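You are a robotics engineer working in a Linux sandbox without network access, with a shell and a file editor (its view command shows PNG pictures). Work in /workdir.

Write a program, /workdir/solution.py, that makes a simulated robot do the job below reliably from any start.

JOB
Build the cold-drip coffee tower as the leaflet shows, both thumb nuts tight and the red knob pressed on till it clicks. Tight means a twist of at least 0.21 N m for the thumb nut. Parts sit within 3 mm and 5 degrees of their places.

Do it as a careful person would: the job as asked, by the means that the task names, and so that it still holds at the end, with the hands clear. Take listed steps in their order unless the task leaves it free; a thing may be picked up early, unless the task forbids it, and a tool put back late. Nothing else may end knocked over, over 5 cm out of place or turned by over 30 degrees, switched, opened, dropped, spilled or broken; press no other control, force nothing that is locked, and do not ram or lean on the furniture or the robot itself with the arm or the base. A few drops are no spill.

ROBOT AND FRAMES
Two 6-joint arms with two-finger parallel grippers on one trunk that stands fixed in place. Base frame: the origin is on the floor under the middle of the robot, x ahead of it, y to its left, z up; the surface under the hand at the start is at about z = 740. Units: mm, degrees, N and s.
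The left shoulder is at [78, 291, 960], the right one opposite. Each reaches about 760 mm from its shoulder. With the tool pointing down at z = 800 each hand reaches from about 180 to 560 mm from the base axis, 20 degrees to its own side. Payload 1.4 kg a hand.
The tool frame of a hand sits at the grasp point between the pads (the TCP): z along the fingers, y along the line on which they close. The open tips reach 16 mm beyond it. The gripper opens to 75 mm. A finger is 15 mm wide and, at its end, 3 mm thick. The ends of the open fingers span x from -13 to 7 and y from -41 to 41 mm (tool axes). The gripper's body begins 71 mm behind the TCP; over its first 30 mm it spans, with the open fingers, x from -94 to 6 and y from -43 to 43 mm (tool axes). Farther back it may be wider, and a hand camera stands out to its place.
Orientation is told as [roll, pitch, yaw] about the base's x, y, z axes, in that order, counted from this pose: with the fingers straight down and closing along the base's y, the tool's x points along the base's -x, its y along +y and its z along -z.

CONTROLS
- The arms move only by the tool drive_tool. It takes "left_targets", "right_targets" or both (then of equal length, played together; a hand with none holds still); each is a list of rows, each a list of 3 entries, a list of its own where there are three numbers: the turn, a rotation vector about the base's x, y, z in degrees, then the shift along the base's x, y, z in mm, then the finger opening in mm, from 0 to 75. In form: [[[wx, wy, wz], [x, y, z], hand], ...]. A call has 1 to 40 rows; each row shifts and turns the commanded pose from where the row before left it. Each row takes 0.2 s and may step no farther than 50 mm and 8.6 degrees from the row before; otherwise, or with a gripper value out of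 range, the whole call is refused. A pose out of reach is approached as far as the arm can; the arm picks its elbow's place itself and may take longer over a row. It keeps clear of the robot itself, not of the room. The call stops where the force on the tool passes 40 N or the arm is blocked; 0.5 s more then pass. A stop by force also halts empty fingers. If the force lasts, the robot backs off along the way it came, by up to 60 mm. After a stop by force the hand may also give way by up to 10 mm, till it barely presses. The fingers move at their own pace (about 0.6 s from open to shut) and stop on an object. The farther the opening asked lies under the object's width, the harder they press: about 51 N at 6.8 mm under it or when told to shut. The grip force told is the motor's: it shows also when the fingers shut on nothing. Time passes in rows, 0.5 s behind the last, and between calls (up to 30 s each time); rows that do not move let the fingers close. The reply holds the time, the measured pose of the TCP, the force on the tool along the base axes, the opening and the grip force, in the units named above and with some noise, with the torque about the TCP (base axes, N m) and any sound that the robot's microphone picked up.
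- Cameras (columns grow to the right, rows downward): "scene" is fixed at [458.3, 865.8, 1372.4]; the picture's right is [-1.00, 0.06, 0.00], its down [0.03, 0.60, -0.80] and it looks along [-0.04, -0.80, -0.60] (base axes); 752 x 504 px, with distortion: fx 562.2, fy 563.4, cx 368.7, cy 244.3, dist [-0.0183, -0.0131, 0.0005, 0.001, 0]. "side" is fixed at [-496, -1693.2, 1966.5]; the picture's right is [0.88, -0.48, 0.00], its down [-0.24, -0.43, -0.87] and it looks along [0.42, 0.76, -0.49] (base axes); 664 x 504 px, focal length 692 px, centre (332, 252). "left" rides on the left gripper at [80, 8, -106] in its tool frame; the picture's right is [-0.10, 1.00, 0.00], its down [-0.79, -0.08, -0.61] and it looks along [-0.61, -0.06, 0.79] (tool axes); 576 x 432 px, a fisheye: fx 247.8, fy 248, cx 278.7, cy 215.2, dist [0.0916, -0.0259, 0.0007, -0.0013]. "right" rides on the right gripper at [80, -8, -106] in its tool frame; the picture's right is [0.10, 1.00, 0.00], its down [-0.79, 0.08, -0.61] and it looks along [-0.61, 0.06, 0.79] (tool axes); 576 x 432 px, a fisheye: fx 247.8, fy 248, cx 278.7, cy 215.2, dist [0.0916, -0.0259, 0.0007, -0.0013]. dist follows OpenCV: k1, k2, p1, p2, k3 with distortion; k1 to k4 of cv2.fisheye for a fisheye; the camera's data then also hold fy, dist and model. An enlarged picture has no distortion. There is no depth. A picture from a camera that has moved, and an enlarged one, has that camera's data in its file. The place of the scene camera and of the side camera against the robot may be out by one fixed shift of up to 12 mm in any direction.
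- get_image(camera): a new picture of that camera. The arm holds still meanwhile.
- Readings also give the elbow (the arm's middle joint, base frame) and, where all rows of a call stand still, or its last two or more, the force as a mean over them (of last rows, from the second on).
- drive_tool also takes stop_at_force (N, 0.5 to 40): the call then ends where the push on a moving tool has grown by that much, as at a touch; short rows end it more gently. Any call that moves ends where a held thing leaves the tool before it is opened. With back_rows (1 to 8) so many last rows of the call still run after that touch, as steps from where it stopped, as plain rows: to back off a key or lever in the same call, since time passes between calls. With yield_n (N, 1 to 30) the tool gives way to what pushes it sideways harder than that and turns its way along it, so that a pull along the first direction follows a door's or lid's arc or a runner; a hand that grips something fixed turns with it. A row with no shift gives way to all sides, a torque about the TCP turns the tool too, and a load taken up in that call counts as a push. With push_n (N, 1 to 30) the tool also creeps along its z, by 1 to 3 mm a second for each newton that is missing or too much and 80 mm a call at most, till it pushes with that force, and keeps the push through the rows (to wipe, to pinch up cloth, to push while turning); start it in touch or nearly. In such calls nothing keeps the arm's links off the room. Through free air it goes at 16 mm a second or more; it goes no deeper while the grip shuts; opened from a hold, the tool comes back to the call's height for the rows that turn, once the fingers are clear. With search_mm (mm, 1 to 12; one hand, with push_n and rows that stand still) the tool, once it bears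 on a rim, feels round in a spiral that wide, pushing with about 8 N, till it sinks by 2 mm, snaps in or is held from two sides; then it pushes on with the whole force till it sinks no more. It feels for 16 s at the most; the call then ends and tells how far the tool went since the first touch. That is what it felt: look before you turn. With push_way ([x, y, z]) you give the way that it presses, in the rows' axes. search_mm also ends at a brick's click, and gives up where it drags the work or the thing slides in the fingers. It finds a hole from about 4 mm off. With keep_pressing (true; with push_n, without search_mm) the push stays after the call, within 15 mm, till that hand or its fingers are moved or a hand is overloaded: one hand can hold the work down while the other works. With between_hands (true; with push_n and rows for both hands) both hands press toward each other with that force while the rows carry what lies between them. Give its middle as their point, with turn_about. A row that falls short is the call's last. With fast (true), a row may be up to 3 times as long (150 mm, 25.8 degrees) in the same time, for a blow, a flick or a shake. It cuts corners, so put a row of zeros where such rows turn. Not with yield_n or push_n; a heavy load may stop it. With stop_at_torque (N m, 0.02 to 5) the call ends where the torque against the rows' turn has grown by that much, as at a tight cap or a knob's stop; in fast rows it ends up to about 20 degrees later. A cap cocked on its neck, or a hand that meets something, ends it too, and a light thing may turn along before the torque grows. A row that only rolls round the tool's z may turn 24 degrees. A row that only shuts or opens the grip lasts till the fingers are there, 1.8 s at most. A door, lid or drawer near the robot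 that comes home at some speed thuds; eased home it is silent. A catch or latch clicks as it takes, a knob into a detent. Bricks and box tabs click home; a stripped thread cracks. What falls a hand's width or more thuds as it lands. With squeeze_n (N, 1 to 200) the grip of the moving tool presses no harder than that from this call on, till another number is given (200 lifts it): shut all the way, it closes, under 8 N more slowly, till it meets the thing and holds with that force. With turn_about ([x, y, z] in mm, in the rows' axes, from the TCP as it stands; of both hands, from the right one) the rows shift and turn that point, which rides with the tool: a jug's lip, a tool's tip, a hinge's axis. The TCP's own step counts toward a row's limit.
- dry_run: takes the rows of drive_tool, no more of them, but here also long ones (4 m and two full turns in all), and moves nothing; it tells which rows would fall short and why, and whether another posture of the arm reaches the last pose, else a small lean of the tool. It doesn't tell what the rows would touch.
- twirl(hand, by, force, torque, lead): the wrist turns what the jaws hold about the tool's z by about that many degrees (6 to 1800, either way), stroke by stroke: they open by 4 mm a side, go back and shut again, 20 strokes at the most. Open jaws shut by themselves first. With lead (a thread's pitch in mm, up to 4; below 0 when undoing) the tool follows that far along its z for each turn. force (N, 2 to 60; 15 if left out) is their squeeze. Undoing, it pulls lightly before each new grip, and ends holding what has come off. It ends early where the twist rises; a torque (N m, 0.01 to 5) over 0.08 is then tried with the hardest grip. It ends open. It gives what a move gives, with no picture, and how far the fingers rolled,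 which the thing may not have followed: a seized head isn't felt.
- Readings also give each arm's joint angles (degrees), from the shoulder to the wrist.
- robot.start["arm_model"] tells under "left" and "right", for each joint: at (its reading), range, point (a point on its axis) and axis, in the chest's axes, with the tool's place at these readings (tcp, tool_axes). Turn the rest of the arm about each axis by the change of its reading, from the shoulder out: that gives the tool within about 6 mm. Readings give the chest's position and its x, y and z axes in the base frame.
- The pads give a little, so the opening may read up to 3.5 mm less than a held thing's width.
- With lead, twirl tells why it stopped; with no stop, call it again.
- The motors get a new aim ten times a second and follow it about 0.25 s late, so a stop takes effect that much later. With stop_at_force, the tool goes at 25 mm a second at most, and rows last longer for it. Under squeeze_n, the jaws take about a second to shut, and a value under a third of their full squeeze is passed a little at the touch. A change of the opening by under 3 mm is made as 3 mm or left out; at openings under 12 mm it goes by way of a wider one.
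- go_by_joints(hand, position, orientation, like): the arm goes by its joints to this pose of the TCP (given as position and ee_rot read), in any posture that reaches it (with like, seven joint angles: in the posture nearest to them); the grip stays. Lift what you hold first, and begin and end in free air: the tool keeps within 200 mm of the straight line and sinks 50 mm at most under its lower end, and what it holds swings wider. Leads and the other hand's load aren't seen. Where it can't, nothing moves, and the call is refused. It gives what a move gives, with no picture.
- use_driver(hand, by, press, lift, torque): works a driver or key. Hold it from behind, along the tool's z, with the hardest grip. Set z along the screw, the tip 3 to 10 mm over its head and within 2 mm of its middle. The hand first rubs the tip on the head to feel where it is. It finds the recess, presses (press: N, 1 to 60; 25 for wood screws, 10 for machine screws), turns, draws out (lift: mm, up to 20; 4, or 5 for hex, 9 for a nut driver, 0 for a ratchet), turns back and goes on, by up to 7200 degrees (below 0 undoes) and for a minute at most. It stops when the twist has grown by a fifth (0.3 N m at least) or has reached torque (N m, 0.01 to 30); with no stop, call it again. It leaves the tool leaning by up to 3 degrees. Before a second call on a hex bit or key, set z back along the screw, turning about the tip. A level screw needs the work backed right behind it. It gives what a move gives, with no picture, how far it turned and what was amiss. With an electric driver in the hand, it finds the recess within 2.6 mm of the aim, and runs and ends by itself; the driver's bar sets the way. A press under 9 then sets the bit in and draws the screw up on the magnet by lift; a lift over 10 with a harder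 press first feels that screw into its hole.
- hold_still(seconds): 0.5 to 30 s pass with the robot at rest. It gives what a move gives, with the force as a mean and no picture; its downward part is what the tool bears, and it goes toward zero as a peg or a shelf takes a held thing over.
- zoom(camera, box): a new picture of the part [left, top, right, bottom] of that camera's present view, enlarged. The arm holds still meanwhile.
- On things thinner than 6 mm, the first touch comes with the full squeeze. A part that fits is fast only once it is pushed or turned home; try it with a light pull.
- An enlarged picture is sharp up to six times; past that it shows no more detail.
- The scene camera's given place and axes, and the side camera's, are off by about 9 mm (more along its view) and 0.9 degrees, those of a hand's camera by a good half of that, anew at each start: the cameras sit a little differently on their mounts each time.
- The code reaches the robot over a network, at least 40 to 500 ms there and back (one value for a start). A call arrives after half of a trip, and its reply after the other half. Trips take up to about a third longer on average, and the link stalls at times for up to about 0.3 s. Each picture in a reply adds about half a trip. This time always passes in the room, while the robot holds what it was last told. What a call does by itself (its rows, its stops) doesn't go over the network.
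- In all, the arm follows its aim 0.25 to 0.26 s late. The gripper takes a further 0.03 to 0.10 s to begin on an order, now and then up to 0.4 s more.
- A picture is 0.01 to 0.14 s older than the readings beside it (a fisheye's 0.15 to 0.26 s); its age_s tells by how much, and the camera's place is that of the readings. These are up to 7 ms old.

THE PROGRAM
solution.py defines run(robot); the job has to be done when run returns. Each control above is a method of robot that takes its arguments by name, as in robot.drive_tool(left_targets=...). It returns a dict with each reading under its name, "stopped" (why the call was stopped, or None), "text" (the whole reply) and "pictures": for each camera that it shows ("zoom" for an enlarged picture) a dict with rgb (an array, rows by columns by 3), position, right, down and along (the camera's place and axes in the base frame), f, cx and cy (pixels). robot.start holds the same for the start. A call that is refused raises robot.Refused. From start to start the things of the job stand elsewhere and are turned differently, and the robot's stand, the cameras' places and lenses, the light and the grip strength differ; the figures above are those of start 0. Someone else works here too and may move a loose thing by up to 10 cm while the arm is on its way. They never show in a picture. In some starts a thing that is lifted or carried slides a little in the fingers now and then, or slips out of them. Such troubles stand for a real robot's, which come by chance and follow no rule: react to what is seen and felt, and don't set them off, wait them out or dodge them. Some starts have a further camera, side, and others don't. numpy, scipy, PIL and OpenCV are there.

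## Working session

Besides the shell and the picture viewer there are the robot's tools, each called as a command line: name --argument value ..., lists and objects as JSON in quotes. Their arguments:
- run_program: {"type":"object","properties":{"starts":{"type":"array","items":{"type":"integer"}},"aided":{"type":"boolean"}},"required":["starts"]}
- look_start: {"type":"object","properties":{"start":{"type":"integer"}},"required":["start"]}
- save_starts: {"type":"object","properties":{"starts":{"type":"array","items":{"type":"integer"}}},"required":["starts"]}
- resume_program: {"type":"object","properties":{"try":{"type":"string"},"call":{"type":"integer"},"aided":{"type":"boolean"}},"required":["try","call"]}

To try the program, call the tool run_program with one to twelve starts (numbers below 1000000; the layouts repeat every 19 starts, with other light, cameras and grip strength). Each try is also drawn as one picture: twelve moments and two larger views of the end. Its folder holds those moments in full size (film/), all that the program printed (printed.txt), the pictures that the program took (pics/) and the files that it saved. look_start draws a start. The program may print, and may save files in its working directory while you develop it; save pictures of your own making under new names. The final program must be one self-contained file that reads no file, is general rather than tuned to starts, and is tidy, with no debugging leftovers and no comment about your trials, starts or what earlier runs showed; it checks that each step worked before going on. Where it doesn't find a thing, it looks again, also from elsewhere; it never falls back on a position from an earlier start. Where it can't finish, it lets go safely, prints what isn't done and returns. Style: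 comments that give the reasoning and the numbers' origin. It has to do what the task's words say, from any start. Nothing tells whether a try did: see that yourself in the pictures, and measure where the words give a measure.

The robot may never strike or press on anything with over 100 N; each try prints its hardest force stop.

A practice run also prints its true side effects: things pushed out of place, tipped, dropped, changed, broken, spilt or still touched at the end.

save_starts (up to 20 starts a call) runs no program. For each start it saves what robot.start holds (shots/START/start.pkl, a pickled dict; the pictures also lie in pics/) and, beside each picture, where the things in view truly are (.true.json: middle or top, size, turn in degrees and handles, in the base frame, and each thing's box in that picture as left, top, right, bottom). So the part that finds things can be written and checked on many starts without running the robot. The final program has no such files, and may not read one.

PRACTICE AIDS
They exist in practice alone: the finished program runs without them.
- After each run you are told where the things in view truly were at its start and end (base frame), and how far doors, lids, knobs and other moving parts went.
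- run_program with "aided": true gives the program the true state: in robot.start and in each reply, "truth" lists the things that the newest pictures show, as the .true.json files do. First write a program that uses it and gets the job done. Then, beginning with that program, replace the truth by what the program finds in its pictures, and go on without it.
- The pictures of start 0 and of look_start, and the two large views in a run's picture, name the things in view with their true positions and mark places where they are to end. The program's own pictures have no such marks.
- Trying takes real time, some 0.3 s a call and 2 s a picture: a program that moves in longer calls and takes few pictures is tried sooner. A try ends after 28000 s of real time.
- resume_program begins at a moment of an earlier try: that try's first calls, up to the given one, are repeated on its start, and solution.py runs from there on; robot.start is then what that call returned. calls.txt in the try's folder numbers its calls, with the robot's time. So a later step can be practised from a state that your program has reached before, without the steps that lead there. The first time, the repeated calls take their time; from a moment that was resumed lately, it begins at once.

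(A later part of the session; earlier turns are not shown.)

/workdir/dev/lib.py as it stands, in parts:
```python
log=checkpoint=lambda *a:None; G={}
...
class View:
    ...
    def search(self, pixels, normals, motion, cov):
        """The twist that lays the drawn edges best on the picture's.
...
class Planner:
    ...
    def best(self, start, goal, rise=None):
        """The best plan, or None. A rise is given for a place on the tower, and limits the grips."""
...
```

```bash
cd /workdir/dev; cat > q27.py <<'E'
import glob,re,numpy as np,collections
rows=[]
for d in sorted(glob.glob('/workdir/runs/04[3578]_*')+glob.glob('/workdir/runs/050_*')):
    try: L=open(d+'/log.txt').read().splitlines()
    except: continue
    V=collections.OrderedDict()
    for l in L:
        m=re.search(r' v (\d+) (\w) base (ok|BAD) q(\S+) s(\S+) n(\d+) d\[([^\]]*)\] \[([^\]]*)\]',l)
        if m: V.setdefault(int(m[1]),[]).append((m[3]=='ok',float(m[4]),float(m[5]),int(m[6]),np.array(m[7].split(),float),np.array(m[8].split(),float)))
    for n,F in V.items(): rows.append((d[-11:],n,F))
print(len(rows)); q0=np.array([F[0][1] for _,_,F in rows]); print(np.percentile(q0,[1,2,5,10,25,50]))
for d,n,F in rows:
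    if len(F)>2 and F[0][0] and F[0][1]>.5:
        i=1;lv=1;best=(F[0][1],0,F[0],F[0])
        while i<len(F):
            if F[i][0] and i+1<len(F):
                if F[i+1][0] and F[i+1][1]-.05*lv>best[0]: best=(F[i+1][1]-.05*lv,lv,F[i],F[i+1])
                i+=2
            else: i+=1
            lv+=1
        if best[1]: print(d,n,'q0',F[0][1],'n',F[0][3],'s',F[0][2],F[0][4],'-> level',best[1],'q',best[3][1],'n',best[3][3],(best[2][4]+best[3][4]).round(1),(best[2][5]+best[3][5]).round(1))
E
python3 q27.py
```

```text
4591
[0.56 0.6  0.64 0.67 0.72 0.78]
043_start32 161 q0 0.73 n 366 s 2.5 [1.2 0.2 0.8] -> level 1 q 0.88 n 367 [-0.9  1.9  0.9] [ 0.5  0.6 -0.4]
043_start32 191 q0 0.66 n 419 s 1.3 [0.1 0.7 0.1] -> level 1 q 0.82 n 414 [-0.8  5.5  0.9] [ 1.4 -0.1  0.1]
043_start32 193 q0 0.62 n 619 s 2.9 [ 1.  -2.2  0.1] -> level 1 q 0.72 n 642 [ 0.5 -4.2  0.8] [-1.   0.  -0.5]
043_start32 203 q0 0.75 n 474 s 1.5 [-0.1  0.7  0.6] -> level 1 q 0.88 n 473 [-0.7  2.2  1.8] [ 0.4  0.1 -0.7]
043_start32 250 q0 0.67 n 875 s 1.0 [ 0.2 -0.4 -0. ] -> level 1 q 0.75 n 871 [ 0.8 -1.7  0.1] [-0.4 -0.1 -0.2]
043_start32 302 q0 0.55 n 967 s 1.1 [ 0.4 -0.2  0.1] -> level 1 q 0.61 n 964 [0.5 2.4 0.6] [0.3 0.2 0.3]
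043_start32 303 q0 0.66 n 1040 s 3.5 [-1.4 -1.6 -0.2] -> level 1 q 0.73 n 1038 [-2.2 -0.3 -0. ] [ 0.4  0.2 -0.4]
043_start32 341 q0 0.67 n 524 s 2.8 [-0.4  0.2  0.4] -> level 1 q 0.75 n 512 [0.5 1.3 0.6] [ 0.2 -0.3 -1. ]
043_start38 75 q0 0.72 n 52 s 3.6 [ 1.9 -1.  -0.1] -> level 2 q 0.91 n 53 [-9.6 -7.2  4.1] [-0.7  0.9  0.6]
043_start38 91 q0 0.73 n 730 s 3.1 [-0.3 -1.   0.7] -> level 1 q 0.85 n 737 [ 1.8 -1.3  1.2] [-0.1  0.   0.1]
043_start38 118 q0 0.69 n 565 s 1.3 [-0.4 -0.6  0. ] -> level 1 q 0.75 n 553 [ 0.6 -0.2  0.6] [ 0.2 -0.8  0.2]
043_start38 181 q0 0.65 n 1121 s 0.7 [-1.4  0.1  0.6] -> level 1 q 0.73 n 1135 [-0.7  2.   0.9] [ 0.4  0.  -0.3]
043_start38 186 q0 0.68 n 448 s 2.4 [-0.4 -0.3 -0.1] -> level 1 q 0.81 n 456 [-1.2  2.9  0.1] [ 1.   0.3 -0.2]
043_start38 225 q0 0.71 n 1157 s 1.5 [ 0.6 -0.1 -0.1] -> level 1 q 0.83 n 1157 [ 3.2 -0.4 -0.7] [ 0.1 -0.2 -0.5]
043_start38 308 q0 0.7 n 397 s 4.0 [ 0.1 -2.   0.8] -> level 1 q 0.77 n 442 [ 1.  -1.   0.9] [ 0.1 -0.3 -0.3]
043_start38 314 q0 0.63 n 651 s 3.1 [-0.3 -2.1 -0.1] -> level 1 q 0.7 n 645 [ 0.5  0.2 -0.3] [ 0.4 -0.2 -0.4]
043_start38 320 q0 0.73 n 655 s 1.1 [ 0.  -0.4  0. ] -> level 1 q 0.79 n 647 [ 1.4 -0.4  0. ] [ 0.  -0.4 -0.2]
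043_start42 260 q0 0.64 n 762 s 2.7 [-2.1  2.5  0.2] -> level 1 q 0.75 n 737 [-1.2  3.2  1.8] [ 0.3 -0.3  1.1]
043_start42 310 q0 0.71 n 262 s 1.0 [-0.6 -0.6  0.9] -> level 1 q 0.79 n 269 [-2.   0.2  1.2] [0.  0.4 0.9]
043_start42 336 q0 0.7 n 775 s 2.6 [-0.2 -1.1  0. ] -> level 1 q 0.8 n 774 [-1.9 -0.5  0.6] [0.1 0.3 0.4]
043_start42 338 q0 0.67 n 665 s 1.8 [-0.9 -0.8 -0.4] -> level 1 q 0.81 n 654 [-0.6 -2.9 -0.4] [-0.6  0.1  0.1]
043_start43 74 q0 0.66 n 860 s 1.5 [0.2 0.  1.1] -> level 1 q 0.75 n 854 [0.2 0.7 2.5] [0.1 0.  0.1]
043_start43 101 q0 0.68 n 937 s 1.7 [-0.2  2.6 -0.2] -> level 1 q 0.78 n 925 [1.6 5.2 0.5] [ 0.6 -0.3  0.3]
043_start43 107 q0 0.73 n 1283 s 2.7 [ 4.7  2.3 -4.2] -> level 1 q 0.79 n 1221 [ 4.1  1.1 -4.3] [-0.1 -0.5 -0.7]
043_start43 108 q0 0.7 n 1039 s 2.3 [-1.3  1.1 -0.2] -> level 1 q 0.78 n 1009 [-0.9  0.1 -0.1] [-0.5 -0.1  0.5]
043_start43 118 q0 0.62 n 383 s 2.4 [-1.4  1.7 -0.3] -> level 1 q 0.79 n 366 [-2.2 -0.6 -1.5] [-0.6 -0.1  0. ]
043_start43 248 q0 0.64 n 736 s 2.6 [-3.6  0.8 -0.1] -> level 1 q 0.8 n 689 [-1.6  0.9  0.4] [ 0.  -0.2  0.7]
043_start43 250 q0 0.61 n 745 s 2.4 [-3.  -0.6  0.2] -> level 1 q 0.72 n 703 [-1.3 -1.1  0.6] [-0.3 -0.2  0.6]
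043_start43 252 q0 0.68 n 732 s 2.2 [-2.7 -0.6 -0.2] -> level 1 q 0.77 n 704 [0.1 0.6 0.3] [ 0.1 -0.5  0.6]
043_start43 256 q0 0.65 n 757 s 1.8 [-1.2 -0.6  0.3] -> level 1 q 0.71 n 740 [ 0.4 -0.6  0.7] [-0.2 -0.3  0.6]
043_start43 260 q0 0.61 n 745 s 2.1 [-1.4  0.   0.2] -> level 1 q 0.71 n 726 [ 0.2 -0.1  0.7] [-0.1 -0.3  0.9]
043_start43 262 q0 0.69 n 743 s 1.8 [-1.5 -1.3  0.1] -> level 1 q 0.76 n 727 [ 0.6 -0.1  0.5] [ 0.2 -0.4  0.7]
043_start43 274 q0 0.68 n 567 s 3.0 [-2.9 -0.9 -0.5] -> level 1 q 0.85 n 548 [-4.9 -1.2 -1.1] [ 0.   1.1 -0.3]
043_start43 284 q0 0.63 n 774 s 1.5 [-0.1 -1.1  0.1] -> level 1 q 0.72 n 782 [-0.3  0.6 -0.1] [ 0.5  0.1 -0.2]
043_start43 298 q0 0.66 n 489 s 1.3 [-0.9 -0.8  0.2] -> level 1 q 0.72 n 494 [-0.8  1.1  0.3] [0.4 0.1 0.1]
043_start43 316 q0 0.61 n 679 s 3.2 [-1.3  0.8  0.2] -> level 1 q 0.73 n 675 [ 1.7 -0.3  0.2] [-0.3 -0.6  0.9]
043_start44 86 q0 0.71 n 972 s 1.9 [-1.1  0.8  1.2] -> level 1 q 0.79 n 956 [-1.   1.5  2.5] [ 0.2 -0.2  0.3]
043_start44 125 q0 0.61 n 1008 s 1.8 [0.1 1.1 0.9] -> level 1 q 0.7 n 1000 [-2.   3.6  1.7] [0.4 0.1 0.4]
043_start44 142 q0 0.68 n 458 s 1.9 [-0.2 -1.3 -0.7] -> level 1 q 0.77 n 476 [-0.7 -2.7 -1.3] [-0.3 -0.1  0.6]
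043_start44 160 q0 0.72 n 558 s 1.0 [-0.  -1.   0.8] -> level 1 q 0.79 n 550 [ 0.3 -1.1  1. ] [-0.3 -0.1 -0.4]
043_start44 183 q0 0.6 n 1122 s 1.2 [ 0.9 -0.5 -0.8] -> level 1 q 0.68 n 1123 [ 1.   2.6 -0.5] [ 0.7 -0.   0.1]
043_start44 185 q0 0.61 n 1052 s 0.7 [ 0.4 -0.  -0. ] -> level 1 q 0.67 n 1049 [-0.2  0.  -0.1] [-0.   0.  -0.1]
043_start44 310 q0 0.67 n 376 s 1.4 [-0.9 -0.6  0.6] -> level 1 q 0.75 n 374 [-0.8  1.6  0.9] [0.5 0.1 0.3]
043_start44 316 q0 0.72 n 652 s 3.0 [-1.1 -1.3 -0.3] -> level 1 q 0.79 n 642 [-2.5  0.1 -0.1] [ 0.3  0.4 -0.6]
043_start44 330 q0 0.72 n 661 s 1.3 [-0.4  0.4 -0.1] -> level 1 q 0.81 n 661 [ 0.   0.7 -0.3] [ 0.1 -0.   0.9]
043_start44 331 q0 0.68 n 1151 s 2.9 [ 5.9 -0.9 -3.3] -> level 1 q 0.75 n 1073 [ 6.4 -0.2 -3.5] [ 0.2 -1.   0.3]
043_start44 344 q0 0.69 n 671 s 2.4 [-0.  -1.1 -0. ] -> level 1 q 0.77 n 686 [-3.1 -0.4 -0.2] [0.2 0.7 0.4]
043_start48 141 q0 0.71 n 971 s 1.8 [0.7 0.2 1. ] -> level 1 q 0.77 n 986 [1.8 1.9 1.4] [0.3 0.1 0.4]
043_start48 142 q0 0.71 n 836 s 2.3 [1.9 1.7 0.7] -> level 1 q 0.77 n 849 [1.5 2.5 0.9] [ 0.6 -0.1 -0.2]
043_start48 164 q0 0.63 n 434 s 2.0 [-0.7 -0.  -0.2] -> level 1 q 0.74 n 431 [-0.5 -2.1 -0.7] [-0.8 -0.4  0.2]
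043_start48 201 q0 0.71 n 1116 s 1.1 [-1.6  1.   0.7] -> level 1 q 0.79 n 1121 [-0.7  3.3  1. ] [0.6 0.1 0.1]
043_start48 213 q0 0.71 n 1058 s 0.3 [-0.3 -0.1  0. ] -> level 1 q 0.78 n 1052 [-2.3  0.2  0.1] [0.1 0.5 0.1]
043_start48 217 q0 0.64 n 1133 s 2.6 [-0.6  2.8  0.3] -> level 1 q 0.72 n 1144 [-1.8  4.2  0.9] [ 0.1  0.2 -0.8]
043_start48 310 q0 0.58 n 774 s 1.3 [-0.  -1.   0.4] -> level 1 q 0.68 n 777 [-1.6  0.9  0.8] [ 0.4  0.3 -0.5]
043_start48 342 q0 0.64 n 762 s 1.1 [-1.7 -0.7  0.1] -> level 1 q 0.71 n 765 [-3.8 -0.6  0.6] [-0.1  0.6  0. ]
043_start48 350 q0 0.68 n 683 s 1.6 [-0.7  0.6 -0.5] -> level 1 q 0.74 n 677 [-1.7  0.6 -0.7] [0.1 0.4 0.5]
043_start50 127 q0 0.73 n 380 s 1.0 [-0.1  0.4  0.1] -> level 1 q 0.79 n 379 [-0.8  1.6  1.2] [-0.1 -0.4 -0.6]
043_start50 158 q0 0.66 n 554 s 1.7 [-1.7  0.5  0.3] -> level 2 q 0.83 n 547 [-1.  -0.1  1.2] [-0.4 -0.9  0. ]
043_start50 162 q0 0.61 n 812 s 3.4 [ 3.6  4.4 -0.2] -> level 1 q 0.69 n 741 [ 3.4  5.  -0.1] [ 0.6 -0.1  0.2]
043_start50 168 q0 0.59 n 1082 s 1.4 [ 0.3 -0.4  0.1] -> level 1 q 0.68 n 1087 [ 1.5 -1.3  0.3] [-0.5 -0.5  0.6]
043_start50 174 q0 0.74 n 539 s 1.6 [ 1. -1. -0.] -> level 1 q 0.81 n 536 [ 0.5 -1.3 -0.7] [-0.2 -0.3  0.5]
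043_start50 204 q0 0.65 n 494 s 1.5 [-0.2  0.1 -0.1] -> level 2 q 0.77 n 476 [-6.8  1.6  3.9] [0.4 2.  0.3]
043_start50 205 q0 0.72 n 846 s 4.7 [-7.8  3.6 -0.1] -> level 1 q 0.81 n 811 [-8.   3.7 -0.4] [ 0.3  0.  -0.5]
043_start50 206 q0 0.69 n 505 s 2.5 [-0.5 -0.7 -0.3] -> level 1 q 0.86 n 506 [ 6.  -1.2 -1.3] [-0.1 -1.5 -0.4]
043_start50 257 q0 0.65 n 551 s 2.5 [-0.  -2.4  2.2] -> level 1 q 0.72 n 553 [-0.3 -0.2  3.1] [0.3 0.2 0.3]
043_start50 263 q0 0.64 n 655 s 1.9 [ 1.3 -1.7  1. ] -> level 1 q 0.72 n 639 [ 1.5 -0.6  2.2] [ 0.  -0.1  0.6]
043_start50 265 q0 0.66 n 651 s 1.5 [ 0.7 -2.   0.9] -> level 2 q 0.79 n 640 [0.6 3.5 1.5] [1.3 0.  0.5]
043_start50 275 q0 0.67 n 662 s 1.8 [ 0.3 -2.3  1.4] -> level 1 q 0.75 n 653 [0.9 0.2 1.2] [ 0.4 -0.1  0.5]
043_start50 277 q0 0.68 n 570 s 1.7 [ 0.5 -2.5  0.8] -> level 1 q 0.74 n 578 [0.3 0.  0.9] [0.5 0.1 0.4]
043_start50 279 q0 0.7 n 696 s 2.3 [ 1.9 -2.7  0.4] -> level 1 q 0.76 n 682 [ 2.6 -1.4  0.4] [ 0.2 -0.3  0.6]
043_start50 377 q0 0.57 n 666 s 2.5 [ 3.7 -1.9  0.3] -> level 1 q 0.66 n 684 [ 3.3 -2.9 -1. ] [-0.6  0.2 -0.5]
043_start50 383 q0 0.59 n 771 s 2.2 [ 2.1 -1.2  0.9] -> level 1 q 0.68 n 790 [ 2.4 -3.2  1.4] [-0.6 -0.3  1.4]
043_start50 387 q0 0.65 n 701 s 1.1 [-0.4 -0.6 -0.1] -> level 1 q 0.74 n 701 [-3.4 -1.4 -0.1] [-0.2  0.6  0.3]
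043_start50 388 q0 0.64 n 1204 s 1.3 [ 0.2 -1.6  0. ] -> level 1 q 0.7 n 1202 [-1.2 -2.3 -0.3] [-0.2  0.3  0.7]
043_start54 75 q0 0.71 n 53 s 1.5 [ 0.6 -0.7 -0.1] -> level 1 q 0.81 n 56 [-9.9 -7.5  5.9] [-1.1  1.1 -0.3]
043_start54 77 q0 0.62 n 50 s 1.4 [ 1.5  1.4 -0.2] -> level 1 q 0.68 n 53 [13.5  4.5 -7.7] [ 0.6 -1.8  0. ]
043_start54 138 q0 0.72 n 912 s 1.9 [0.3 2.3 0.6] -> level 1 q 0.78 n 913 [0.7 1.6 0.1] [-0.2  0.2 -0.2]
043_start54 193 q0 0.55 n 1111 s 0.9 [ 0.3 -0.6  0.6] -> level 1 q 0.65 n 1129 [2.1 3.1 1.2] [ 0.6 -0.1  0.2]
043_start54 196 q0 0.64 n 573 s 1.9 [-0.8  0.9 -0.5] -> level 1 q 0.73 n 560 [ 0.4  0.6 -1.2] [0.1 0.  0.5]
043_start54 291 q0 0.69 n 1120 s 1.8 [-0.6 -0.7 -0. ] -> level 1 q 0.75 n 1119 [-1.  -0.8 -0.4] [ 0.2 -0.   0.9]
043_start54 304 q0 0.72 n 648 s 1.5 [-1.3  0.1 -0.2] -> level 1 q 0.78 n 621 [-5.5  0.  -0.7] [-0.1  1.2  0. ]
043_start54 336 q0 0.71 n 444 s 2.2 [ 0.   1.4 -0.3] -> level 1 q 0.78 n 440 [-1.2  2.4 -0.1] [ 0.2  0.2 -0.6]
043_start55 79 q0 0.71 n 795 s 1.5 [1.1 0.1 0.1] -> level 1 q 0.79 n 798 [2.2 1.  1. ] [-0.   0.   0.2]
043_start55 82 q0 0.71 n 774 s 1.9 [-0.6  0.8 -0. ] -> level 1 q 0.85 n 765 [-0.7  1.9  1. ] [ 0.4 -0.   0.5]
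043_start55 86 q0 0.74 n 953 s 2.0 [-0.4 -0.8  1.7] -> level 1 q 0.81 n 954 [-0.4 -0.4  2.3] [-0.3 -0.   0.1]
043_start55 112 q0 0.71 n 618 s 1.6 [-0.6 -0.5 -0.2] -> level 1 q 0.78 n 585 [ 0.   0.2 -0.2] [ 0.3 -0.2 -0.2]
043_start58 99 q0 0.72 n 489 s 1.8 [ 0.6  3.4 -1.3] -> level 1 q 0.78 n 455 [ 0.3  4.1 -0.8] [ 0.3 -0.1  0.1]
043_start58 114 q0 0.61 n 529 s 1.3 [-0.3 -0.  -0.2] -> level 1 q 0.69 n 528 [-0.8 -1.2 -0.3] [-0.5  0.1  0.3]
043_start58 244 q0 0.57 n 534 s 2.5 [-1.5 -0.6 -1.8] -> level 1 q 0.76 n 511 [ 1.6  4.5 -1.4] [ 1.5 -0.6 -0.7]
043_start58 248 q0 0.68 n 515 s 3.5 [-2.9 -4.8 -0.5] -> level 1 q 0.74 n 522 [-2.4 -4.3  0.1] [ 0.   0.1 -0.8]
043_start58 265 q0 0.6 n 1151 s 2.3 [-0.3 -1.2  0.4] -> level 1 q 0.66 n 1155 [-1.5 -2.3 -0.2] [ 0.1 -0.   1. ]
043_start58 266 q0 0.71 n 490 s 2.7 [-1.9 -1.4 -0.8] -> level 1 q 0.78 n 497 [-0.5  1.2 -0.3] [ 0.8 -0.2  0.2]
043_start58 332 q0 0.74 n 624 s 1.1 [-0.6 -0.1 -0.1] -> level 1 q 0.8 n 623 [-1.4 -0.2  0. ] [0.  0.2 0.9]
050_start89 69 q0 0.74 n 148 s 1.0 [ 0.  -0.1  0.3] -> level 1 q 0.81 n 137 [ 0.8  2.8 -9.3] [ 0.6 -0.3 -2.1]
050_start89 92 q0 0.68 n 813 s 1.8 [0.5 0.8 0.2] -> level 1 q 0.81 n 800 [0.6 1.7 1.2] [ 0.3 -0.1 -0.1]
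050_start89 96 q0 0.7 n 974 s 1.9 [0.9 0.2 1.4] -> level 1 q 0.76 n 958 [0.9 0.6 2.1] [-0.1  0.  -0.2]
050_start89 124 q0 0.7 n 584 s 1.7 [-0.3 -0.8  0.1] -> level 1 q 0.81 n 570 [-2.1 -0.7  1.9] [ 0.2 -0.1  0.4]
050_start89 130 q0 0.72 n 773 s 1.9 [-0.3  2.2 -0.2] -> level 1 q 0.78 n 787 [-0.5  3.2 -0.3] [0.7 0.2 0.7]
050_start89 141 q0 0.71 n 390 s 0.9 [ 0.1  0.1 -0.1] -> level 1 q 0.77 n 389 [-2.   2.8  1.3] [ 0.3  0.1 -0.6]
050_start89 153 q0 0.67 n 556 s 1.6 [-0.3 -0.4  0. ] -> level 1 q 0.8 n 552 [-1.1  0.7  0.5] [ 0.   0.3 -0.5]
050_start89 159 q0 0.7 n 913 s 1.6 [-1.8 -0.1 -0.2] -> level 1 q 0.79 n 908 [-2.7 -1.4 -0.6] [ 0.   0.2 -0.8]
050_start89 160 q0 0.62 n 629 s 1.9 [-1.7 -0.6  0.5] -> level 1 q 0.7 n 630 [-0.7 -1.2 -0.3] [-0.2  0.2  0.4]
050_start89 162 q0 0.69 n 474 s 1.8 [-0.  -1.   0.4] -> level 1 q 0.77 n 476 [-1.3 -1.2  1. ] [-0.3  0.2 -0.7]
050_start89 166 q0 0.61 n 645 s 3.7 [0.8 1.8 0.8] -> level 1 q 0.68 n 630 [0.6 2.6 0.6] [0.6 0.  0.3]
050_start89 196 q0 0.7 n 668 s 2.5 [-0.9 -0.9  0.3] -> level 1 q 0.87 n 685 [-2.5  0.8  0.5] [ 0.6  0.5 -0.5]
050_start89 210 q0 0.69 n 453 s 1.4 [-0.4 -1.4 -0.1] -> level 1 q 0.76 n 448 [-2.5  1.6  0.1] [ 0.7  0.8 -0.4]
050_start89 237 q0 0.72 n 1185 s 0.4 [-0.  -0.1 -0.1] -> level 1 q 0.79 n 1180 [ 0.7 -2.2 -0.3] [-0.5 -0.  -0.2]
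050_start89 288 q0 0.61 n 756 s 2.2 [-1.   1.8  0.7] -> level 1 q 0.69 n 762 [-3.2  1.9  0.6] [0.  0.7 0.6]
050_start89 302 q0 0.71 n 583 s 2.6 [-3.   0.6 -0.3] -> level 1 q 0.78 n 584 [-3.8  0.4 -1. ] [ 0.2  0.8 -0.6]
050_start89 336 q0 0.59 n 706 s 3.0 [ 2.  -1.4  0. ] -> level 1 q 0.69 n 711 [ 3.9 -1.8  0.4] [-0.3 -0.5 -0.6]
050_start89 340 q0 0.51 n 759 s 0.8 [-0.   0.7 -0. ] -> level 1 q 0.57 n 754 [1.8 3.9 0.3] [ 0.7 -0.3  1.1]
050_start89 348 q0 0.7 n 686 s 4.8 [-2.1 -2.3 -0.2] -> level 1 q 0.77 n 695 [-3.7 -0.7 -0.1] [ 0.3  0.4 -0.1]
050_start89 352 q0 0.67 n 666 s 3.1 [-1.8 -0.2 -0.7] -> level 1 q 0.78 n 662 [ 1.8  1.1 -0.9] [ 0.4 -0.6  0. ]
050_start89 356 q0 0.69 n 695 s 1.3 [-1.6  1.1 -0.7] -> level 1 q 0.77 n 680 [-3.6  0.1 -0.8] [-0.   0.6  0.4]
050_start89 368 q0 0.53 n 621 s 3.0 [-1.8 -0.4 -0.7] -> level 1 q 0.75 n 622 [-4.2 -1.7  0.2] [-0.5  0.3 -1.1]
050_start90 65 q0 0.65 n 59 s 1.2 [ 1.  -0.4 -0.1] -> level 1 q 0.87 n 62 [-16.9  -9.3   8.6] [-1.2  2.2  0.1]
050_start90 71 q0 0.68 n 68 s 0.8 [ 0.9 -0.2  0.1] -> level 1 q 0.78 n 44 [13.6  1.8 -6.4] [-0.1 -2.2 -0.8]
050_start90 88 q0 0.75 n 789 s 1.7 [-0.2 -0.3  0.6] -> level 1 q 0.81 n 793 [-0.2  0.6  1.5] [ 0.5 -0.3  0.3]
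050_start90 117 q0 0.62 n 897 s 1.1 [0.2 0.1 0.3] -> level 1 q 0.7 n 903 [-0.9  1.7  0.5] [ 0.2  0.1 -0.3]
050_start90 127 q0 0.73 n 391 s 2.6 [3.1 0.2 1.9] -> level 1 q 0.83 n 405 [ 3.5 -0.1  1.4] [ 0.   0.  -1.6]
050_start90 160 q0 0.54 n 462 s 3.6 [ 1.8 -0.4 -0.5] -> level 1 q 0.66 n 466 [ 1.2 -0.3 -0.7] [ 0.2  0.  -0.9]
050_start90 168 q0 0.67 n 546 s 1.2 [0.2 0.2 0.4] -> level 1 q 0.78 n 536 [ 1.8 -0.5  2. ] [-0.5 -0.1  0.4]
050_start90 201 q0 0.61 n 1109 s 2.2 [0.3 2.7 0.7] -> level 1 q 0.71 n 1117 [-0.8  4.5  1.5] [ 0.   0.2 -0.2]
050_start90 215 q0 0.64 n 1107 s 3.5 [ 0.6 -1.7  0.3] -> level 1 q 0.7 n 1094 [ 1.4 -2.5 -0.2] [ 0.1  0.  -1.7]
050_start90 216 q0 0.7 n 464 s 2.1 [ 0.6 -3.8  0.3] -> level 1 q 0.78 n 478 [-0.9 -2.2  0.3] [ 0.   0.6 -0.8]
050_start90 231 q0 0.61 n 1083 s 3.6 [-0.3 -1.5  0.1] -> level 1 q 0.7 n 1068 [ 1.  -3.  -0.6] [-0.1 -0.1 -2. ]
050_start90 296 q0 0.65 n 869 s 1.8 [ 0.1 -0.6  0.2] -> level 1 q 0.71 n 901 [ 0.4  0.6 -0.1] [0.4 0.  0.1]
050_start90 316 q0 0.54 n 588 s 3.3 [ 1.4 -2.2  0.5] -> level 1 q 0.64 n 598 [4.9 0.7 0.2] [ 0.6 -0.7  0.7]
050_start90 321 q0 0.6 n 1158 s 0.5 [ 0.1 -0.   0.1] -> level 1 q 0.66 n 1161 [1.3 1.8 0.7] [ 0.2 -0.1  0.2]
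050_start90 328 q0 0.63 n 609 s 2.4 [0.4 1.  0.1] -> level 1 q 0.81 n 611 [-0.7  0.9 -0.1] [-0.1  0.4 -0.8]
050_start90 336 q0 0.63 n 717 s 0.9 [ 0.5 -0.4  0.1] -> level 1 q 0.69 n 717 [ 1.4 -0.9  0.7] [-0.2 -0.4 -0.1]
050_start90 342 q0 0.7 n 594 s 1.6 [-1.2 -1.2 -0.3] -> level 1 q 0.76 n 584 [-1.5 -3.1 -0.3] [-0.5  0.2 -1.1]
050_start91 79 q0 0.67 n 34 s 1.2 [ 0.8 -0.6 -0.1] -> level 1 q 0.76 n 36 [-12.2  -7.2   6.4] [-0.9  1.6  0.1]
050_start91 89 q0 0.53 n 32 s 0.2 [ 0.2  0.  -0. ] -> level 2 q 0.73 n 34 [-12.4  -5.5   4.5] [-0.5  1.1  0.4]
050_start91 93 q0 0.68 n 34 s 0.4 [ 0.2 -0.1 -0. ] -> level 1 q 0.78 n 36 [-13.6  -8.2   7.5] [-1.1  1.7 -0.2]
050_start91 99 q0 0.62 n 35 s 0.4 [-0.1 -0.1 -0.1] -> level 1 q 0.84 n 37 [-12.   -6.2   6.4] [-0.8  1.6 -0.1]
050_start91 111 q0 0.71 n 347 s 0.8 [-0.7 -0.  -0. ] -> level 1 q 0.79 n 347 [-5.8 -0.6 -1.2] [ 0.   0.5 -0.1]
050_start91 115 q0 0.58 n 663 s 3.9 [ 3.5  0.1 -0.2] -> level 1 q 0.81 n 661 [6.8 0.4 1.7] [-0.1 -0.4  0.2]
050_start91 156 q0 0.63 n 519 s 1.3 [0.5 0.7 0.4] -> level 1 q 0.7 n 507 [-1.3 -1.1  0.4] [-0.6 -0.8  0.1]
050_start91 164 q0 0.56 n 694 s 2.0 [-1.   0.   0.3] -> level 1 q 0.69 n 705 [-0.2 -0.5  0.2] [-0.3 -0.4  0.1]
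050_start91 166 q0 0.66 n 1030 s 1.8 [0.4 0.2 0.9] -> level 1 q 0.73 n 1018 [0.  0.4 1. ] [ 0.1  0.3 -0.1]
050_start91 170 q0 0.65 n 556 s 2.1 [1.5 1.4 0.4] -> level 1 q 0.72 n 549 [ 0.4  0.1 -0.6] [-0.2 -0.3  0.2]
050_start91 188 q0 0.7 n 414 s 1.6 [-1.6 -0.2  0.2] -> level 1 q 0.79 n 410 [-1.3 -0.3  0.1] [0.  0.  0.7]
050_start91 208 q0 0.67 n 572 s 1.8 [ 0.1 -1.4 -0.1] -> level 1 q 0.76 n 568 [-1.  -1.4  0. ] [-0.2  0.4 -0.3]
050_start91 250 q0 0.63 n 1019 s 1.4 [ 0.3 -0.8  0.1] -> level 1 q 0.73 n 1016 [-0.7  0.2  0.5] [0.4 0.  0. ]
050_start91 252 q0 0.59 n 1266 s 1.9 [0.8 2.2 1.1] -> level 1 q 0.71 n 1291 [-2.   4.2  1.7] [ 0.4  0.3 -0.5]
050_start91 305 q0 0.65 n 764 s 1.7 [0.5 1.3 0.6] -> level 1 q 0.71 n 754 [4.  1.3 0.9] [-0.  -1.   0.6]
050_start91 309 q0 0.65 n 752 s 1.9 [0.1 0.5 0.4] -> level 1 q 0.71 n 763 [2.7 0.5 0.4] [-0.2 -0.6  0.7]
050_start91 311 q0 0.64 n 766 s 2.4 [-1.1  1.1  0.2] -> level 1 q 0.7 n 761 [0.5 1.1 0.2] [-0.1 -0.2  0.9]
050_start91 313 q0 0.62 n 748 s 2.2 [-0.5  0.8  0.3] -> level 1 q 0.68 n 767 [1.3 0.9 0.3] [-0.1 -0.3  1. ]
050_start91 319 q0 0.63 n 747 s 1.9 [-0.   0.7  0.1] -> level 1 q 0.7 n 767 [2.1 0.9 0. ] [-0.1 -0.4  0.8]
050_start91 325 q0 0.64 n 762 s 1.6 [1.6 0.2 0.3] -> level 1 q 0.7 n 773 [3.2 0.2 0.2] [-0.2 -0.6  0.6]
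050_start91 335 q0 0.69 n 571 s 2.6 [-1.  -1.  -0.1] -> level 1 q 0.85 n 549 [-2.7 -1.5 -0.8] [-0.2  0.7 -0.9]
050_start91 349 q0 0.69 n 772 s 1.6 [-0.1 -0.5  0.3] -> level 1 q 0.75 n 775 [-2.   0.6  1. ] [ 0.2  0.3 -0.6]
050_start91 371 q0 0.68 n 488 s 1.1 [-0.5 -0.  -0.2] -> level 1 q 0.75 n 483 [-1.   1.8 -0.2] [ 0.4  0.1 -0.6]
050_start91 377 q0 0.61 n 769 s 1.8 [ 0.3 -0.9  0.3] -> level 1 q 0.69 n 779 [-1.3 -0.9  0.4] [-0.1  0.3 -0.1]
050_start91 385 q0 0.72 n 768 s 2.1 [ 1.5  0.7 -0.1] -> level 1 q 0.81 n 763 [-1.6 -0.7  0.1] [-0.4  0.5 -0.2]
050_start92 73 q0 0.61 n 43 s 0.3 [-0.2 -0.3  0. ] -> level 1 q 0.69 n 42 [ 6.2  2.4 -2.9] [ 0.3 -0.8  0.1]
050_start92 140 q0 0.72 n 727 s 0.9 [-0.  -0.  -0.3] -> level 1 q 0.79 n 732 [-0.5 -0.2 -0.3] [-0.1  0.3 -0.2]
050_start92 155 q0 0.73 n 503 s 2.3 [-2.2  1.  -3. ] -> level 1 q 0.79 n 474 [-0.7  0.7 -4.3] [0.7 0.4 0.7]
050_start92 191 q0 0.64 n 1140 s 1.0 [-2.1  0.6  1.2] -> level 1 q 0.7 n 1145 [-1.5  1.9  1.3] [0.3 0.1 0.2]
050_start92 195 q0 0.65 n 1020 s 0.6 [ 0.1 -0.1  0.1] -> level 1 q 0.71 n 1031 [1.  0.9 0.3] [ 0.2  0.1 -0.5]
050_start92 207 q0 0.72 n 1111 s 1.6 [-1.8 -0.8 -0.3] -> level 1 q 0.78 n 1097 [-3.   0.6  0.3] [ 0.2  0.5 -0.9]
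050_start92 216 q0 0.7 n 474 s 1.4 [-0.  -1.3  0.3] -> level 1 q 0.81 n 476 [ 0.1 -1.1  0. ] [-0.   0.1  0.3]
050_start92 264 q0 0.67 n 783 s 2.0 [0.3 0.9 1. ] -> level 1 q 0.73 n 778 [3.  0.8 1.4] [-0.1 -0.7  0.7]
050_start92 362 q0 0.72 n 599 s 2.7 [-0.5 -2.5  0.7] -> level 1 q 0.78 n 615 [-1.9 -2.7  1.2] [-0.4  0.2 -0.3]
050_start93 123 q0 0.65 n 974 s 1.1 [0.6 1.3 0.4] -> level 1 q 0.71 n 965 [-0.8  3.1  0.9] [0.3 0.  0.3]
050_start93 174 q0 0.72 n 508 s 2.0 [0.7 0.4 0.6] -> level 1 q 0.82 n 507 [-0.4  0.4  1.7] [-0.3  0.1  0. ]
050_start93 191 q0 0.69 n 1106 s 0.8 [-1.3  0.2  0.8] -> level 1 q 0.75 n 1113 [-1.4  0.9  0.8] [ 0.3  0.2 -0. ]
050_start93 196 q0 0.63 n 458 s 2.0 [-0.  -0.7  0. ] -> level 1 q 0.82 n 474 [-0.6  2.  -0.1] [ 0.8  0.2 -0.3]
050_start93 262 q0 0.62 n 739 s 2.4 [0.2 1.2 0.7] -> level 1 q 0.75 n 737 [0.3 0.9 0.5] [-0.2  0.1  0.4]
050_start93 324 q0 0.66 n 368 s 3.6 [-1.4  0.2 -0.3] -> level 1 q 0.75 n 362 [ 0.   1.3 -0.1] [ 0.3 -0.4 -0.9]
050_start93 328 q0 0.58 n 638 s 3.2 [-0.3 -0.6 -0.2] -> level 1 q 0.7 n 641 [ 2.3  1.3 -0.8] [ 0.7 -0.6  0.6]
050_start93 340 q0 0.52 n 706 s 1.3 [ 0.5 -0.7  0.3] -> level 2 q 0.75 n 745 [-5.4  3.9  0.8] [ 1.1  1.4 -0.6]
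050_start93 342 q0 0.55 n 692 s 3.2 [-3.1  1.5 -0.7] -> level 2 q 0.73 n 641 [-1.8 -3.1  0.5] [-1.  -0.3 -0.8]
050_start94 80 q0 0.74 n 964 s 1.5 [0.1 0.5 1.1] -> level 1 q 0.8 n 961 [0.2 0.9 1.8] [-0.  -0.1  0. ]
050_start94 121 q0 0.73 n 922 s 0.5 [0.2 0.2 0.1] -> level 1 q 0.79 n 915 [-0.4  0.5  0.2] [ 0.  -0.2  1.2]
050_start94 122 q0 0.64 n 750 s 1.1 [-0.4  0.4 -0.3] -> level 1 q 0.72 n 758 [ 1.2  1.  -0.4] [ 0.2 -0.4 -0.3]
050_start94 127 q0 0.57 n 318 s 1.3 [3.  0.6 0.7] -> level 1 q 0.69 n 324 [ 1.9 -4.4 -1.3] [-0.5  0.4  1.5]
050_start94 134 q0 0.68 n 763 s 2.7 [ 1.3 -1.2  0.3] -> level 1 q 0.75 n 770 [3.8 0.7 1.6] [ 0.6 -0.3  0.6]
050_start94 158 q0 0.72 n 164 s 1.8 [ 0.2  0.2 -1. ] -> level 1 q 0.83 n 152 [ 0.7  1.4 -0.8] [-0.1 -0.1  1.5]
050_start94 165 q0 0.68 n 778 s 0.8 [0.2 0.3 0.1] -> level 1 q 0.75 n 777 [1.5 0.8 0.6] [-0.2 -0.   0.2]
050_start94 168 q0 0.55 n 583 s 1.5 [0.3 0.7 0.6] -> level 1 q 0.73 n 581 [1.8 0.1 0.3] [-0.3 -0.2 -0.3]
050_start94 194 q0 0.71 n 478 s 1.4 [ 0.7 -0.8 -0.1] -> level 1 q 0.82 n 511 [-0.9 -6.2 -1.6] [-1.2 -0.3  0.3]
050_start94 202 q0 0.75 n 431 s 1.9 [ 0.4 -1.2 -0.3] -> level 1 q 0.83 n 453 [-0.4 -3.  -0.8] [-0.5  0.   0.2]
050_start94 203 q0 0.54 n 1018 s 1.7 [0.7 0.9 0.1] -> level 1 q 0.71 n 1019 [-0.2  0.4  0.1] [0.1 0.  0. ]
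050_start94 208 q0 0.66 n 349 s 3.2 [-3.8  4.   1.6] -> level 1 q 0.88 n 322 [-3.2  7.   2.7] [1.1 0.2 0.3]
050_start94 220 q0 0.63 n 491 s 2.7 [1.5 0.8 1.8] -> level 1 q 0.77 n 500 [2.6 1.1 0.1] [ 0.3 -0.4 -0.1]
050_start94 228 q0 0.69 n 498 s 1.6 [2.3 0.5 0.2] -> level 1 q 0.78 n 504 [2.5 0.5 0. ] [ 0.2 -0.5  0.5]
050_start94 233 q0 0.64 n 961 s 5.0 [ 0.5 -2.5  0.1] -> level 1 q 0.73 n 862 [ 0.8 -1.7  0.1] [ 0.3  0.  -2.2]
050_start94 234 q0 0.7 n 496 s 2.5 [ 0.6 -3.4  0.4] -> level 1 q 0.78 n 476 [ 2.2 -2.1  0.1] [ 0.1 -0.4 -0.4]
050_start94 240 q0 0.67 n 486 s 2.1 [1.1 0.2 1.6] -> level 1 q 0.78 n 500 [1.1 1.2 0.6] [ 0.4 -0.2  0. ]
050_start94 262 q0 0.69 n 791 s 2.2 [-0.7  2.7  0. ] -> level 1 q 0.75 n 800 [-5.4  2.6  0.2] [0.1 1.3 0.4]
050_start94 296 q0 0.65 n 593 s 1.3 [-1.3  1.2 -0.9] -> level 1 q 0.8 n 610 [ 3.2  1.3 -1. ] [ 0.2 -0.9  0. ]
050_start94 338 q0 0.65 n 782 s 1.3 [-0.1 -1.   0. ] -> level 1 q 0.74 n 778 [-0.6 -2.8  0.3] [-0.6  0.1  0.5]
050_start94 350 q0 0.68 n 634 s 1.6 [ 0.6  0.4 -0.2] -> level 1 q 0.76 n 634 [-1.5 -0.1 -0.5] [0.  0.5 1. ]
050_start95 55 q0 0.69 n 136 s 2.1 [ 3.1  5.3 -1.7] -> level 1 q 0.78 n 109 [  2.5  10.2 -11.6] [ 1.9 -0.3 -0.4]
050_start95 62 q0 0.56 n 53 s 3.9 [ 4.5  1.6 -1.7] -> level 3 q 0.83 n 124 [-90.   34.5  -8.6] [ -0.5  -0.7 -10.9]
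050_start96 179 q0 0.62 n 1157 s 1.0 [-0.4 -0.9  1.5] -> level 1 q 0.73 n 1183 [1.4 1.1 1.9] [ 0.3 -0.1  0.1]
050_start96 242 q0 0.75 n 714 s 4.6 [-1.9 -1.8 -1. ] -> level 1 q 0.81 n 684 [-1.9 -1.4 -1. ] [ 0.1  0.2 -0.1]
050_start96 332 q0 0.67 n 895 s 1.3 [ 0.3  0.4 -0. ] -> level 1 q 0.75 n 893 [1.6 1.9 0.5] [ 0.2 -0.2  0.5]
050_start96 342 q0 0.67 n 638 s 3.0 [-1.6 -1.2 -0.7] -> level 1 q 0.73 n 632 [-1.3 -0.2 -1.3] [ 0.3  0.2 -0.5]
050_start97 130 q0 0.63 n 1157 s 2.3 [ 0.7  0.7 -1.4] -> level 1 q 0.69 n 1132 [-0.3 -1.  -2.4] [ 0.   0.3 -0.9]
050_start97 135 q0 0.67 n 470 s 1.9 [-0.8  0.1 -0.2] -> level 1 q 0.77 n 471 [-0.6  0.1  0.2] [ 0.  -0.3 -0.2]
050_start97 171 q0 0.75 n 203 s 0.8 [ 0.5 -0.  -0.2] -> level 1 q 0.82 n 198 [ 0.3 -0.3 -0.2] [-0.1  0.1  0.1]
050_start97 181 q0 0.51 n 616 s 1.6 [ 0.6 -0.2  0.3] -> level 1 q 0.58 n 614 [ 0.  -1.3  0.3] [-0.6  0.2 -0.4]
050_start97 212 q0 0.52 n 1175 s 1.3 [-0.6  1.9  0.2] -> level 1 q 0.59 n 1172 [2.5 4.6 0.9] [ 0.3 -0.3  0.6]
050_start97 264 q0 0.6 n 1181 s 0.7 [ 0.3 -0.   0. ] -> level 1 q 0.66 n 1179 [-0.2 -0.8 -0.1] [-0.1  0.1 -0.8]
050_start97 287 q0 0.64 n 798 s 1.3 [ 0.3 -0.4  0.7] -> level 1 q 0.7 n 799 [ 0.3 -0.4  0.6] [-0.2 -0.1  0.5]
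050_start97 295 q0 0.62 n 806 s 1.1 [ 0.5 -0.   0.4] -> level 1 q 0.7 n 806 [ 0.5 -0.1  0.3] [-0.2  0.   0.5]
050_start97 357 q0 0.67 n 604 s 2.4 [-1.3 -0.7 -0.5] -> level 1 q 0.73 n 600 [-0.9 -1.5 -0.5] [-0.2  0.   0.4]
050_start97 371 q0 0.73 n 643 s 2.4 [-0.6 -0.6 -0.2] -> level 1 q 0.8 n 640 [ 0.5 -2.  -0.5] [-0.3 -0.2  0. ]
050_start98 75 q0 0.73 n 682 s 1.6 [-0.9 -0.2  0.3] -> level 1 q 0.87 n 686 [-2.5 -0.1  1.3] [ 0.1 -0.1 -0.1]
050_start98 76 q0 0.75 n 820 s 4.0 [ 3.5  0.9 -0.7] -> level 1 q 0.82 n 792 [ 3.7  1.3 -0.2] [ 0.5 -0.5  0. ]
050_start98 200 q0 0.69 n 475 s 1.6 [-1.8 -0.8  0.6] -> level 1 q 0.75 n 452 [-2.9  0.   1.3] [ 0.1  0.4 -0.2]
050_start98 204 q0 0.73 n 471 s 1.3 [ 2.3 -0.2 -0.4] -> level 1 q 0.8 n 499 [ 2.  -0.5 -0.8] [-0.   0.1 -0.1]
050_start98 208 q0 0.7 n 477 s 1.3 [ 0.7 -1.6  0.5] -> level 1 q 0.79 n 498 [ 0.3 -1.8  0.3] [-0.1  0.3  0.3]
050_start98 222 q0 0.7 n 496 s 1.3 [-0.2 -1.6  0.6] -> level 1 q 0.79 n 508 [ 0.  -1.2  0.5] [0.  0.3 0.3]
```

```bash
cd /workdir/dev; cat >> q27.py <<'E'
print('-----few')
few=[(d,n,F) for d,n,F in rows if F[0][3]<200]
print(len(few),np.percentile([F[0][1] for _,_,F in few],[1,2,5,10,25,50]))
for d,n,F in few:
    if F[0][1]<.62 or not F[0][0]: print(d,n,' | '.join(f"{'' if f[0] else 'X'}q{f[1]} s{f[2]} n{f[3]} {f[4].round(0)}" for f in F)[:230])
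E
python3 q27.py | sed -n '/-----few/,$p'; grep -n "measure_tower\|remeasure" src/*.py
```

```text
-----few
393 [0.5284 0.602  0.68   0.74   0.84   0.89  ]
043_start42 65 q0.4 s3.6 n23 [ 8.  4. -5.] | q0.4 s1.0 n23 [ 8.  5. -5.] | q0.39 s1.0 n23 [ 9.  5. -5.] | Xq0.16 s3.9 n23 [-58. -26.  17.]
043_start44 59 q0.47 s2.7 n26 [ 6.  3. -4.] | q0.43 s1.3 n26 [12.  4. -6.] | q0.45 s1.3 n26 [13.  4. -5.] | q0.42 s0.9 n26 [14.  3. -3.]
050_start90 67 q0.55 s0.7 n66 [-1. -1. -0.] | q0.49 s1.6 n66 [-11.  -3.   4.] | q0.6 s0.3 n68 [-1.  1. -0.] | q0.5 s1.3 n66 [-10.  -3.   3.] | q0.64 s0.1 n67 [-0.  0. -0.] | Xq0.19 s1.8 n66 [-29.  -5.   3.]
050_start91 89 q0.53 s0.2 n32 [ 0.  0. -0.] | q0.43 s1.1 n32 [-9. -5.  5.] | q0.65 s0.6 n35 [-5. -2.  2.] | q0.53 s1.0 n32 [-8. -4.  3.] | q0.73 s0.5 n34 [-4. -2.  1.] | q0.66 s0.6 n32 [-9. -4.  1.] | q0.68 s1.0 n34 [13.  7. -1.]
050_start92 73 q0.61 s0.3 n43 [-0. -0.  0.] | q0.69 s0.5 n43 [ 4.  1. -2.] | q0.69 s0.3 n42 [ 2.  1. -1.] | q0.67 s0.4 n43 [ 3.  0. -1.] | q0.57 s0.6 n41 [-4.  0.  1.] | q0.65 s0.6 n43 [-9. -4.  1.] | q0.67 s1.0 n43 [ 6. -2.  0.]
050_start93 69 q0.53 s1.4 n22 [ 2.  3. -2.] | q0.57 s0.5 n22 [ 3.  4. -2.] | Xq0.25 s3.3 n16 [-26.   8.   9.] | q0.58 s0.5 n22 [ 3.  3. -1.] | Xq0.16 s2.3 n16 [-20.   5.   7.] | Xq0.15 s4.0 n22 [-65. -19.  16.]
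050_start95 60 Xq0.76 s6.5 n46 [ 3. -4. -1.] | q0.77 s2.5 n46 [ 9. -4. -0.] | q0.7 s1.5 n69 [ 0.  2. -2.] | q0.79 s1.4 n46 [ 7. -5.  0.] | q0.5 s3.4 n70 [  7.  16. -11.] | q0.8 s1.1 n46 [  9. -10.  -1.] | q0.45 s2.6 n105 [41.  9. -8.]
050_start95 61 Xq0.2 s2.5 n158 [-1.  2. -0.] | q0.73 s4.7 n158 [13. -4. -2.] | q0.78 s2.0 n166 [-1. -2. -5.]
050_start95 62 q0.56 s3.9 n53 [ 4.  2. -2.] | q0.65 s4.5 n53 [ 13.  -2. -10.] | Xq0.5 s7.2 n59 [-24.  38.   3.] | q0.57 s4.3 n53 [ 16. -12. -10.] | Xq0.48 s5.1 n112 [ -6.  17. -11.] | q0.38 s3.6 n53 [-29.  35.  -2.] | q0.83 s4.4 n124 [-61.  -1. 
050_start95 63 Xq0.66 s8.3 n76 [-12. -21.  -0.] | Xq0.58 s6.8 n76 [ -3. -43.  12.] | Xq0.38 s5.6 n76 [ -5. -43.   8.] | Xq0.23 s3.0 n76 [ -4. -42.   2.]
050_start95 64 Xq0.51 s5.3 n109 [-6. 17. -2.] | Xq0.39 s5.3 n109 [12. 30. -1.] | q0.38 s3.8 n109 [13. 22. -4.] | q0.34 s2.9 n106 [  1. -12.   6.] | q0.43 s2.7 n109 [41. 19. -3.] | q0.69 s1.8 n94 [16. -7.  2.]
src/60_room.py:255:    def remeasure(self, view, body, doubts, least, riders=()):
src/72_looking.py:66:    return arm.cell.remeasure(arm.cell.closeup(arm, body.bounds(15)), body, doubts, 0.55)
src/72_looking.py:72:    return body.parent.cell.remeasure(view, body, doubts, 0.42)
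src/80_tower.py:6:def measure_tower(cell, view, but=None):
src/80_tower.py:13:    return cell.remeasure(view, base, [functools.partial(who.doubt, mm, mm / 2) for who, mm in shifts], 0.5, parts)
src/80_tower.py:64:            if measure_tower(self.cell, view):
src/80_tower.py:203:                seen |= measure_tower(cell, view, but=body) and cell.measure(view, body, least=0.5) > 0
src/80_tower.py:292:            if measure_tower(cell, view):
```

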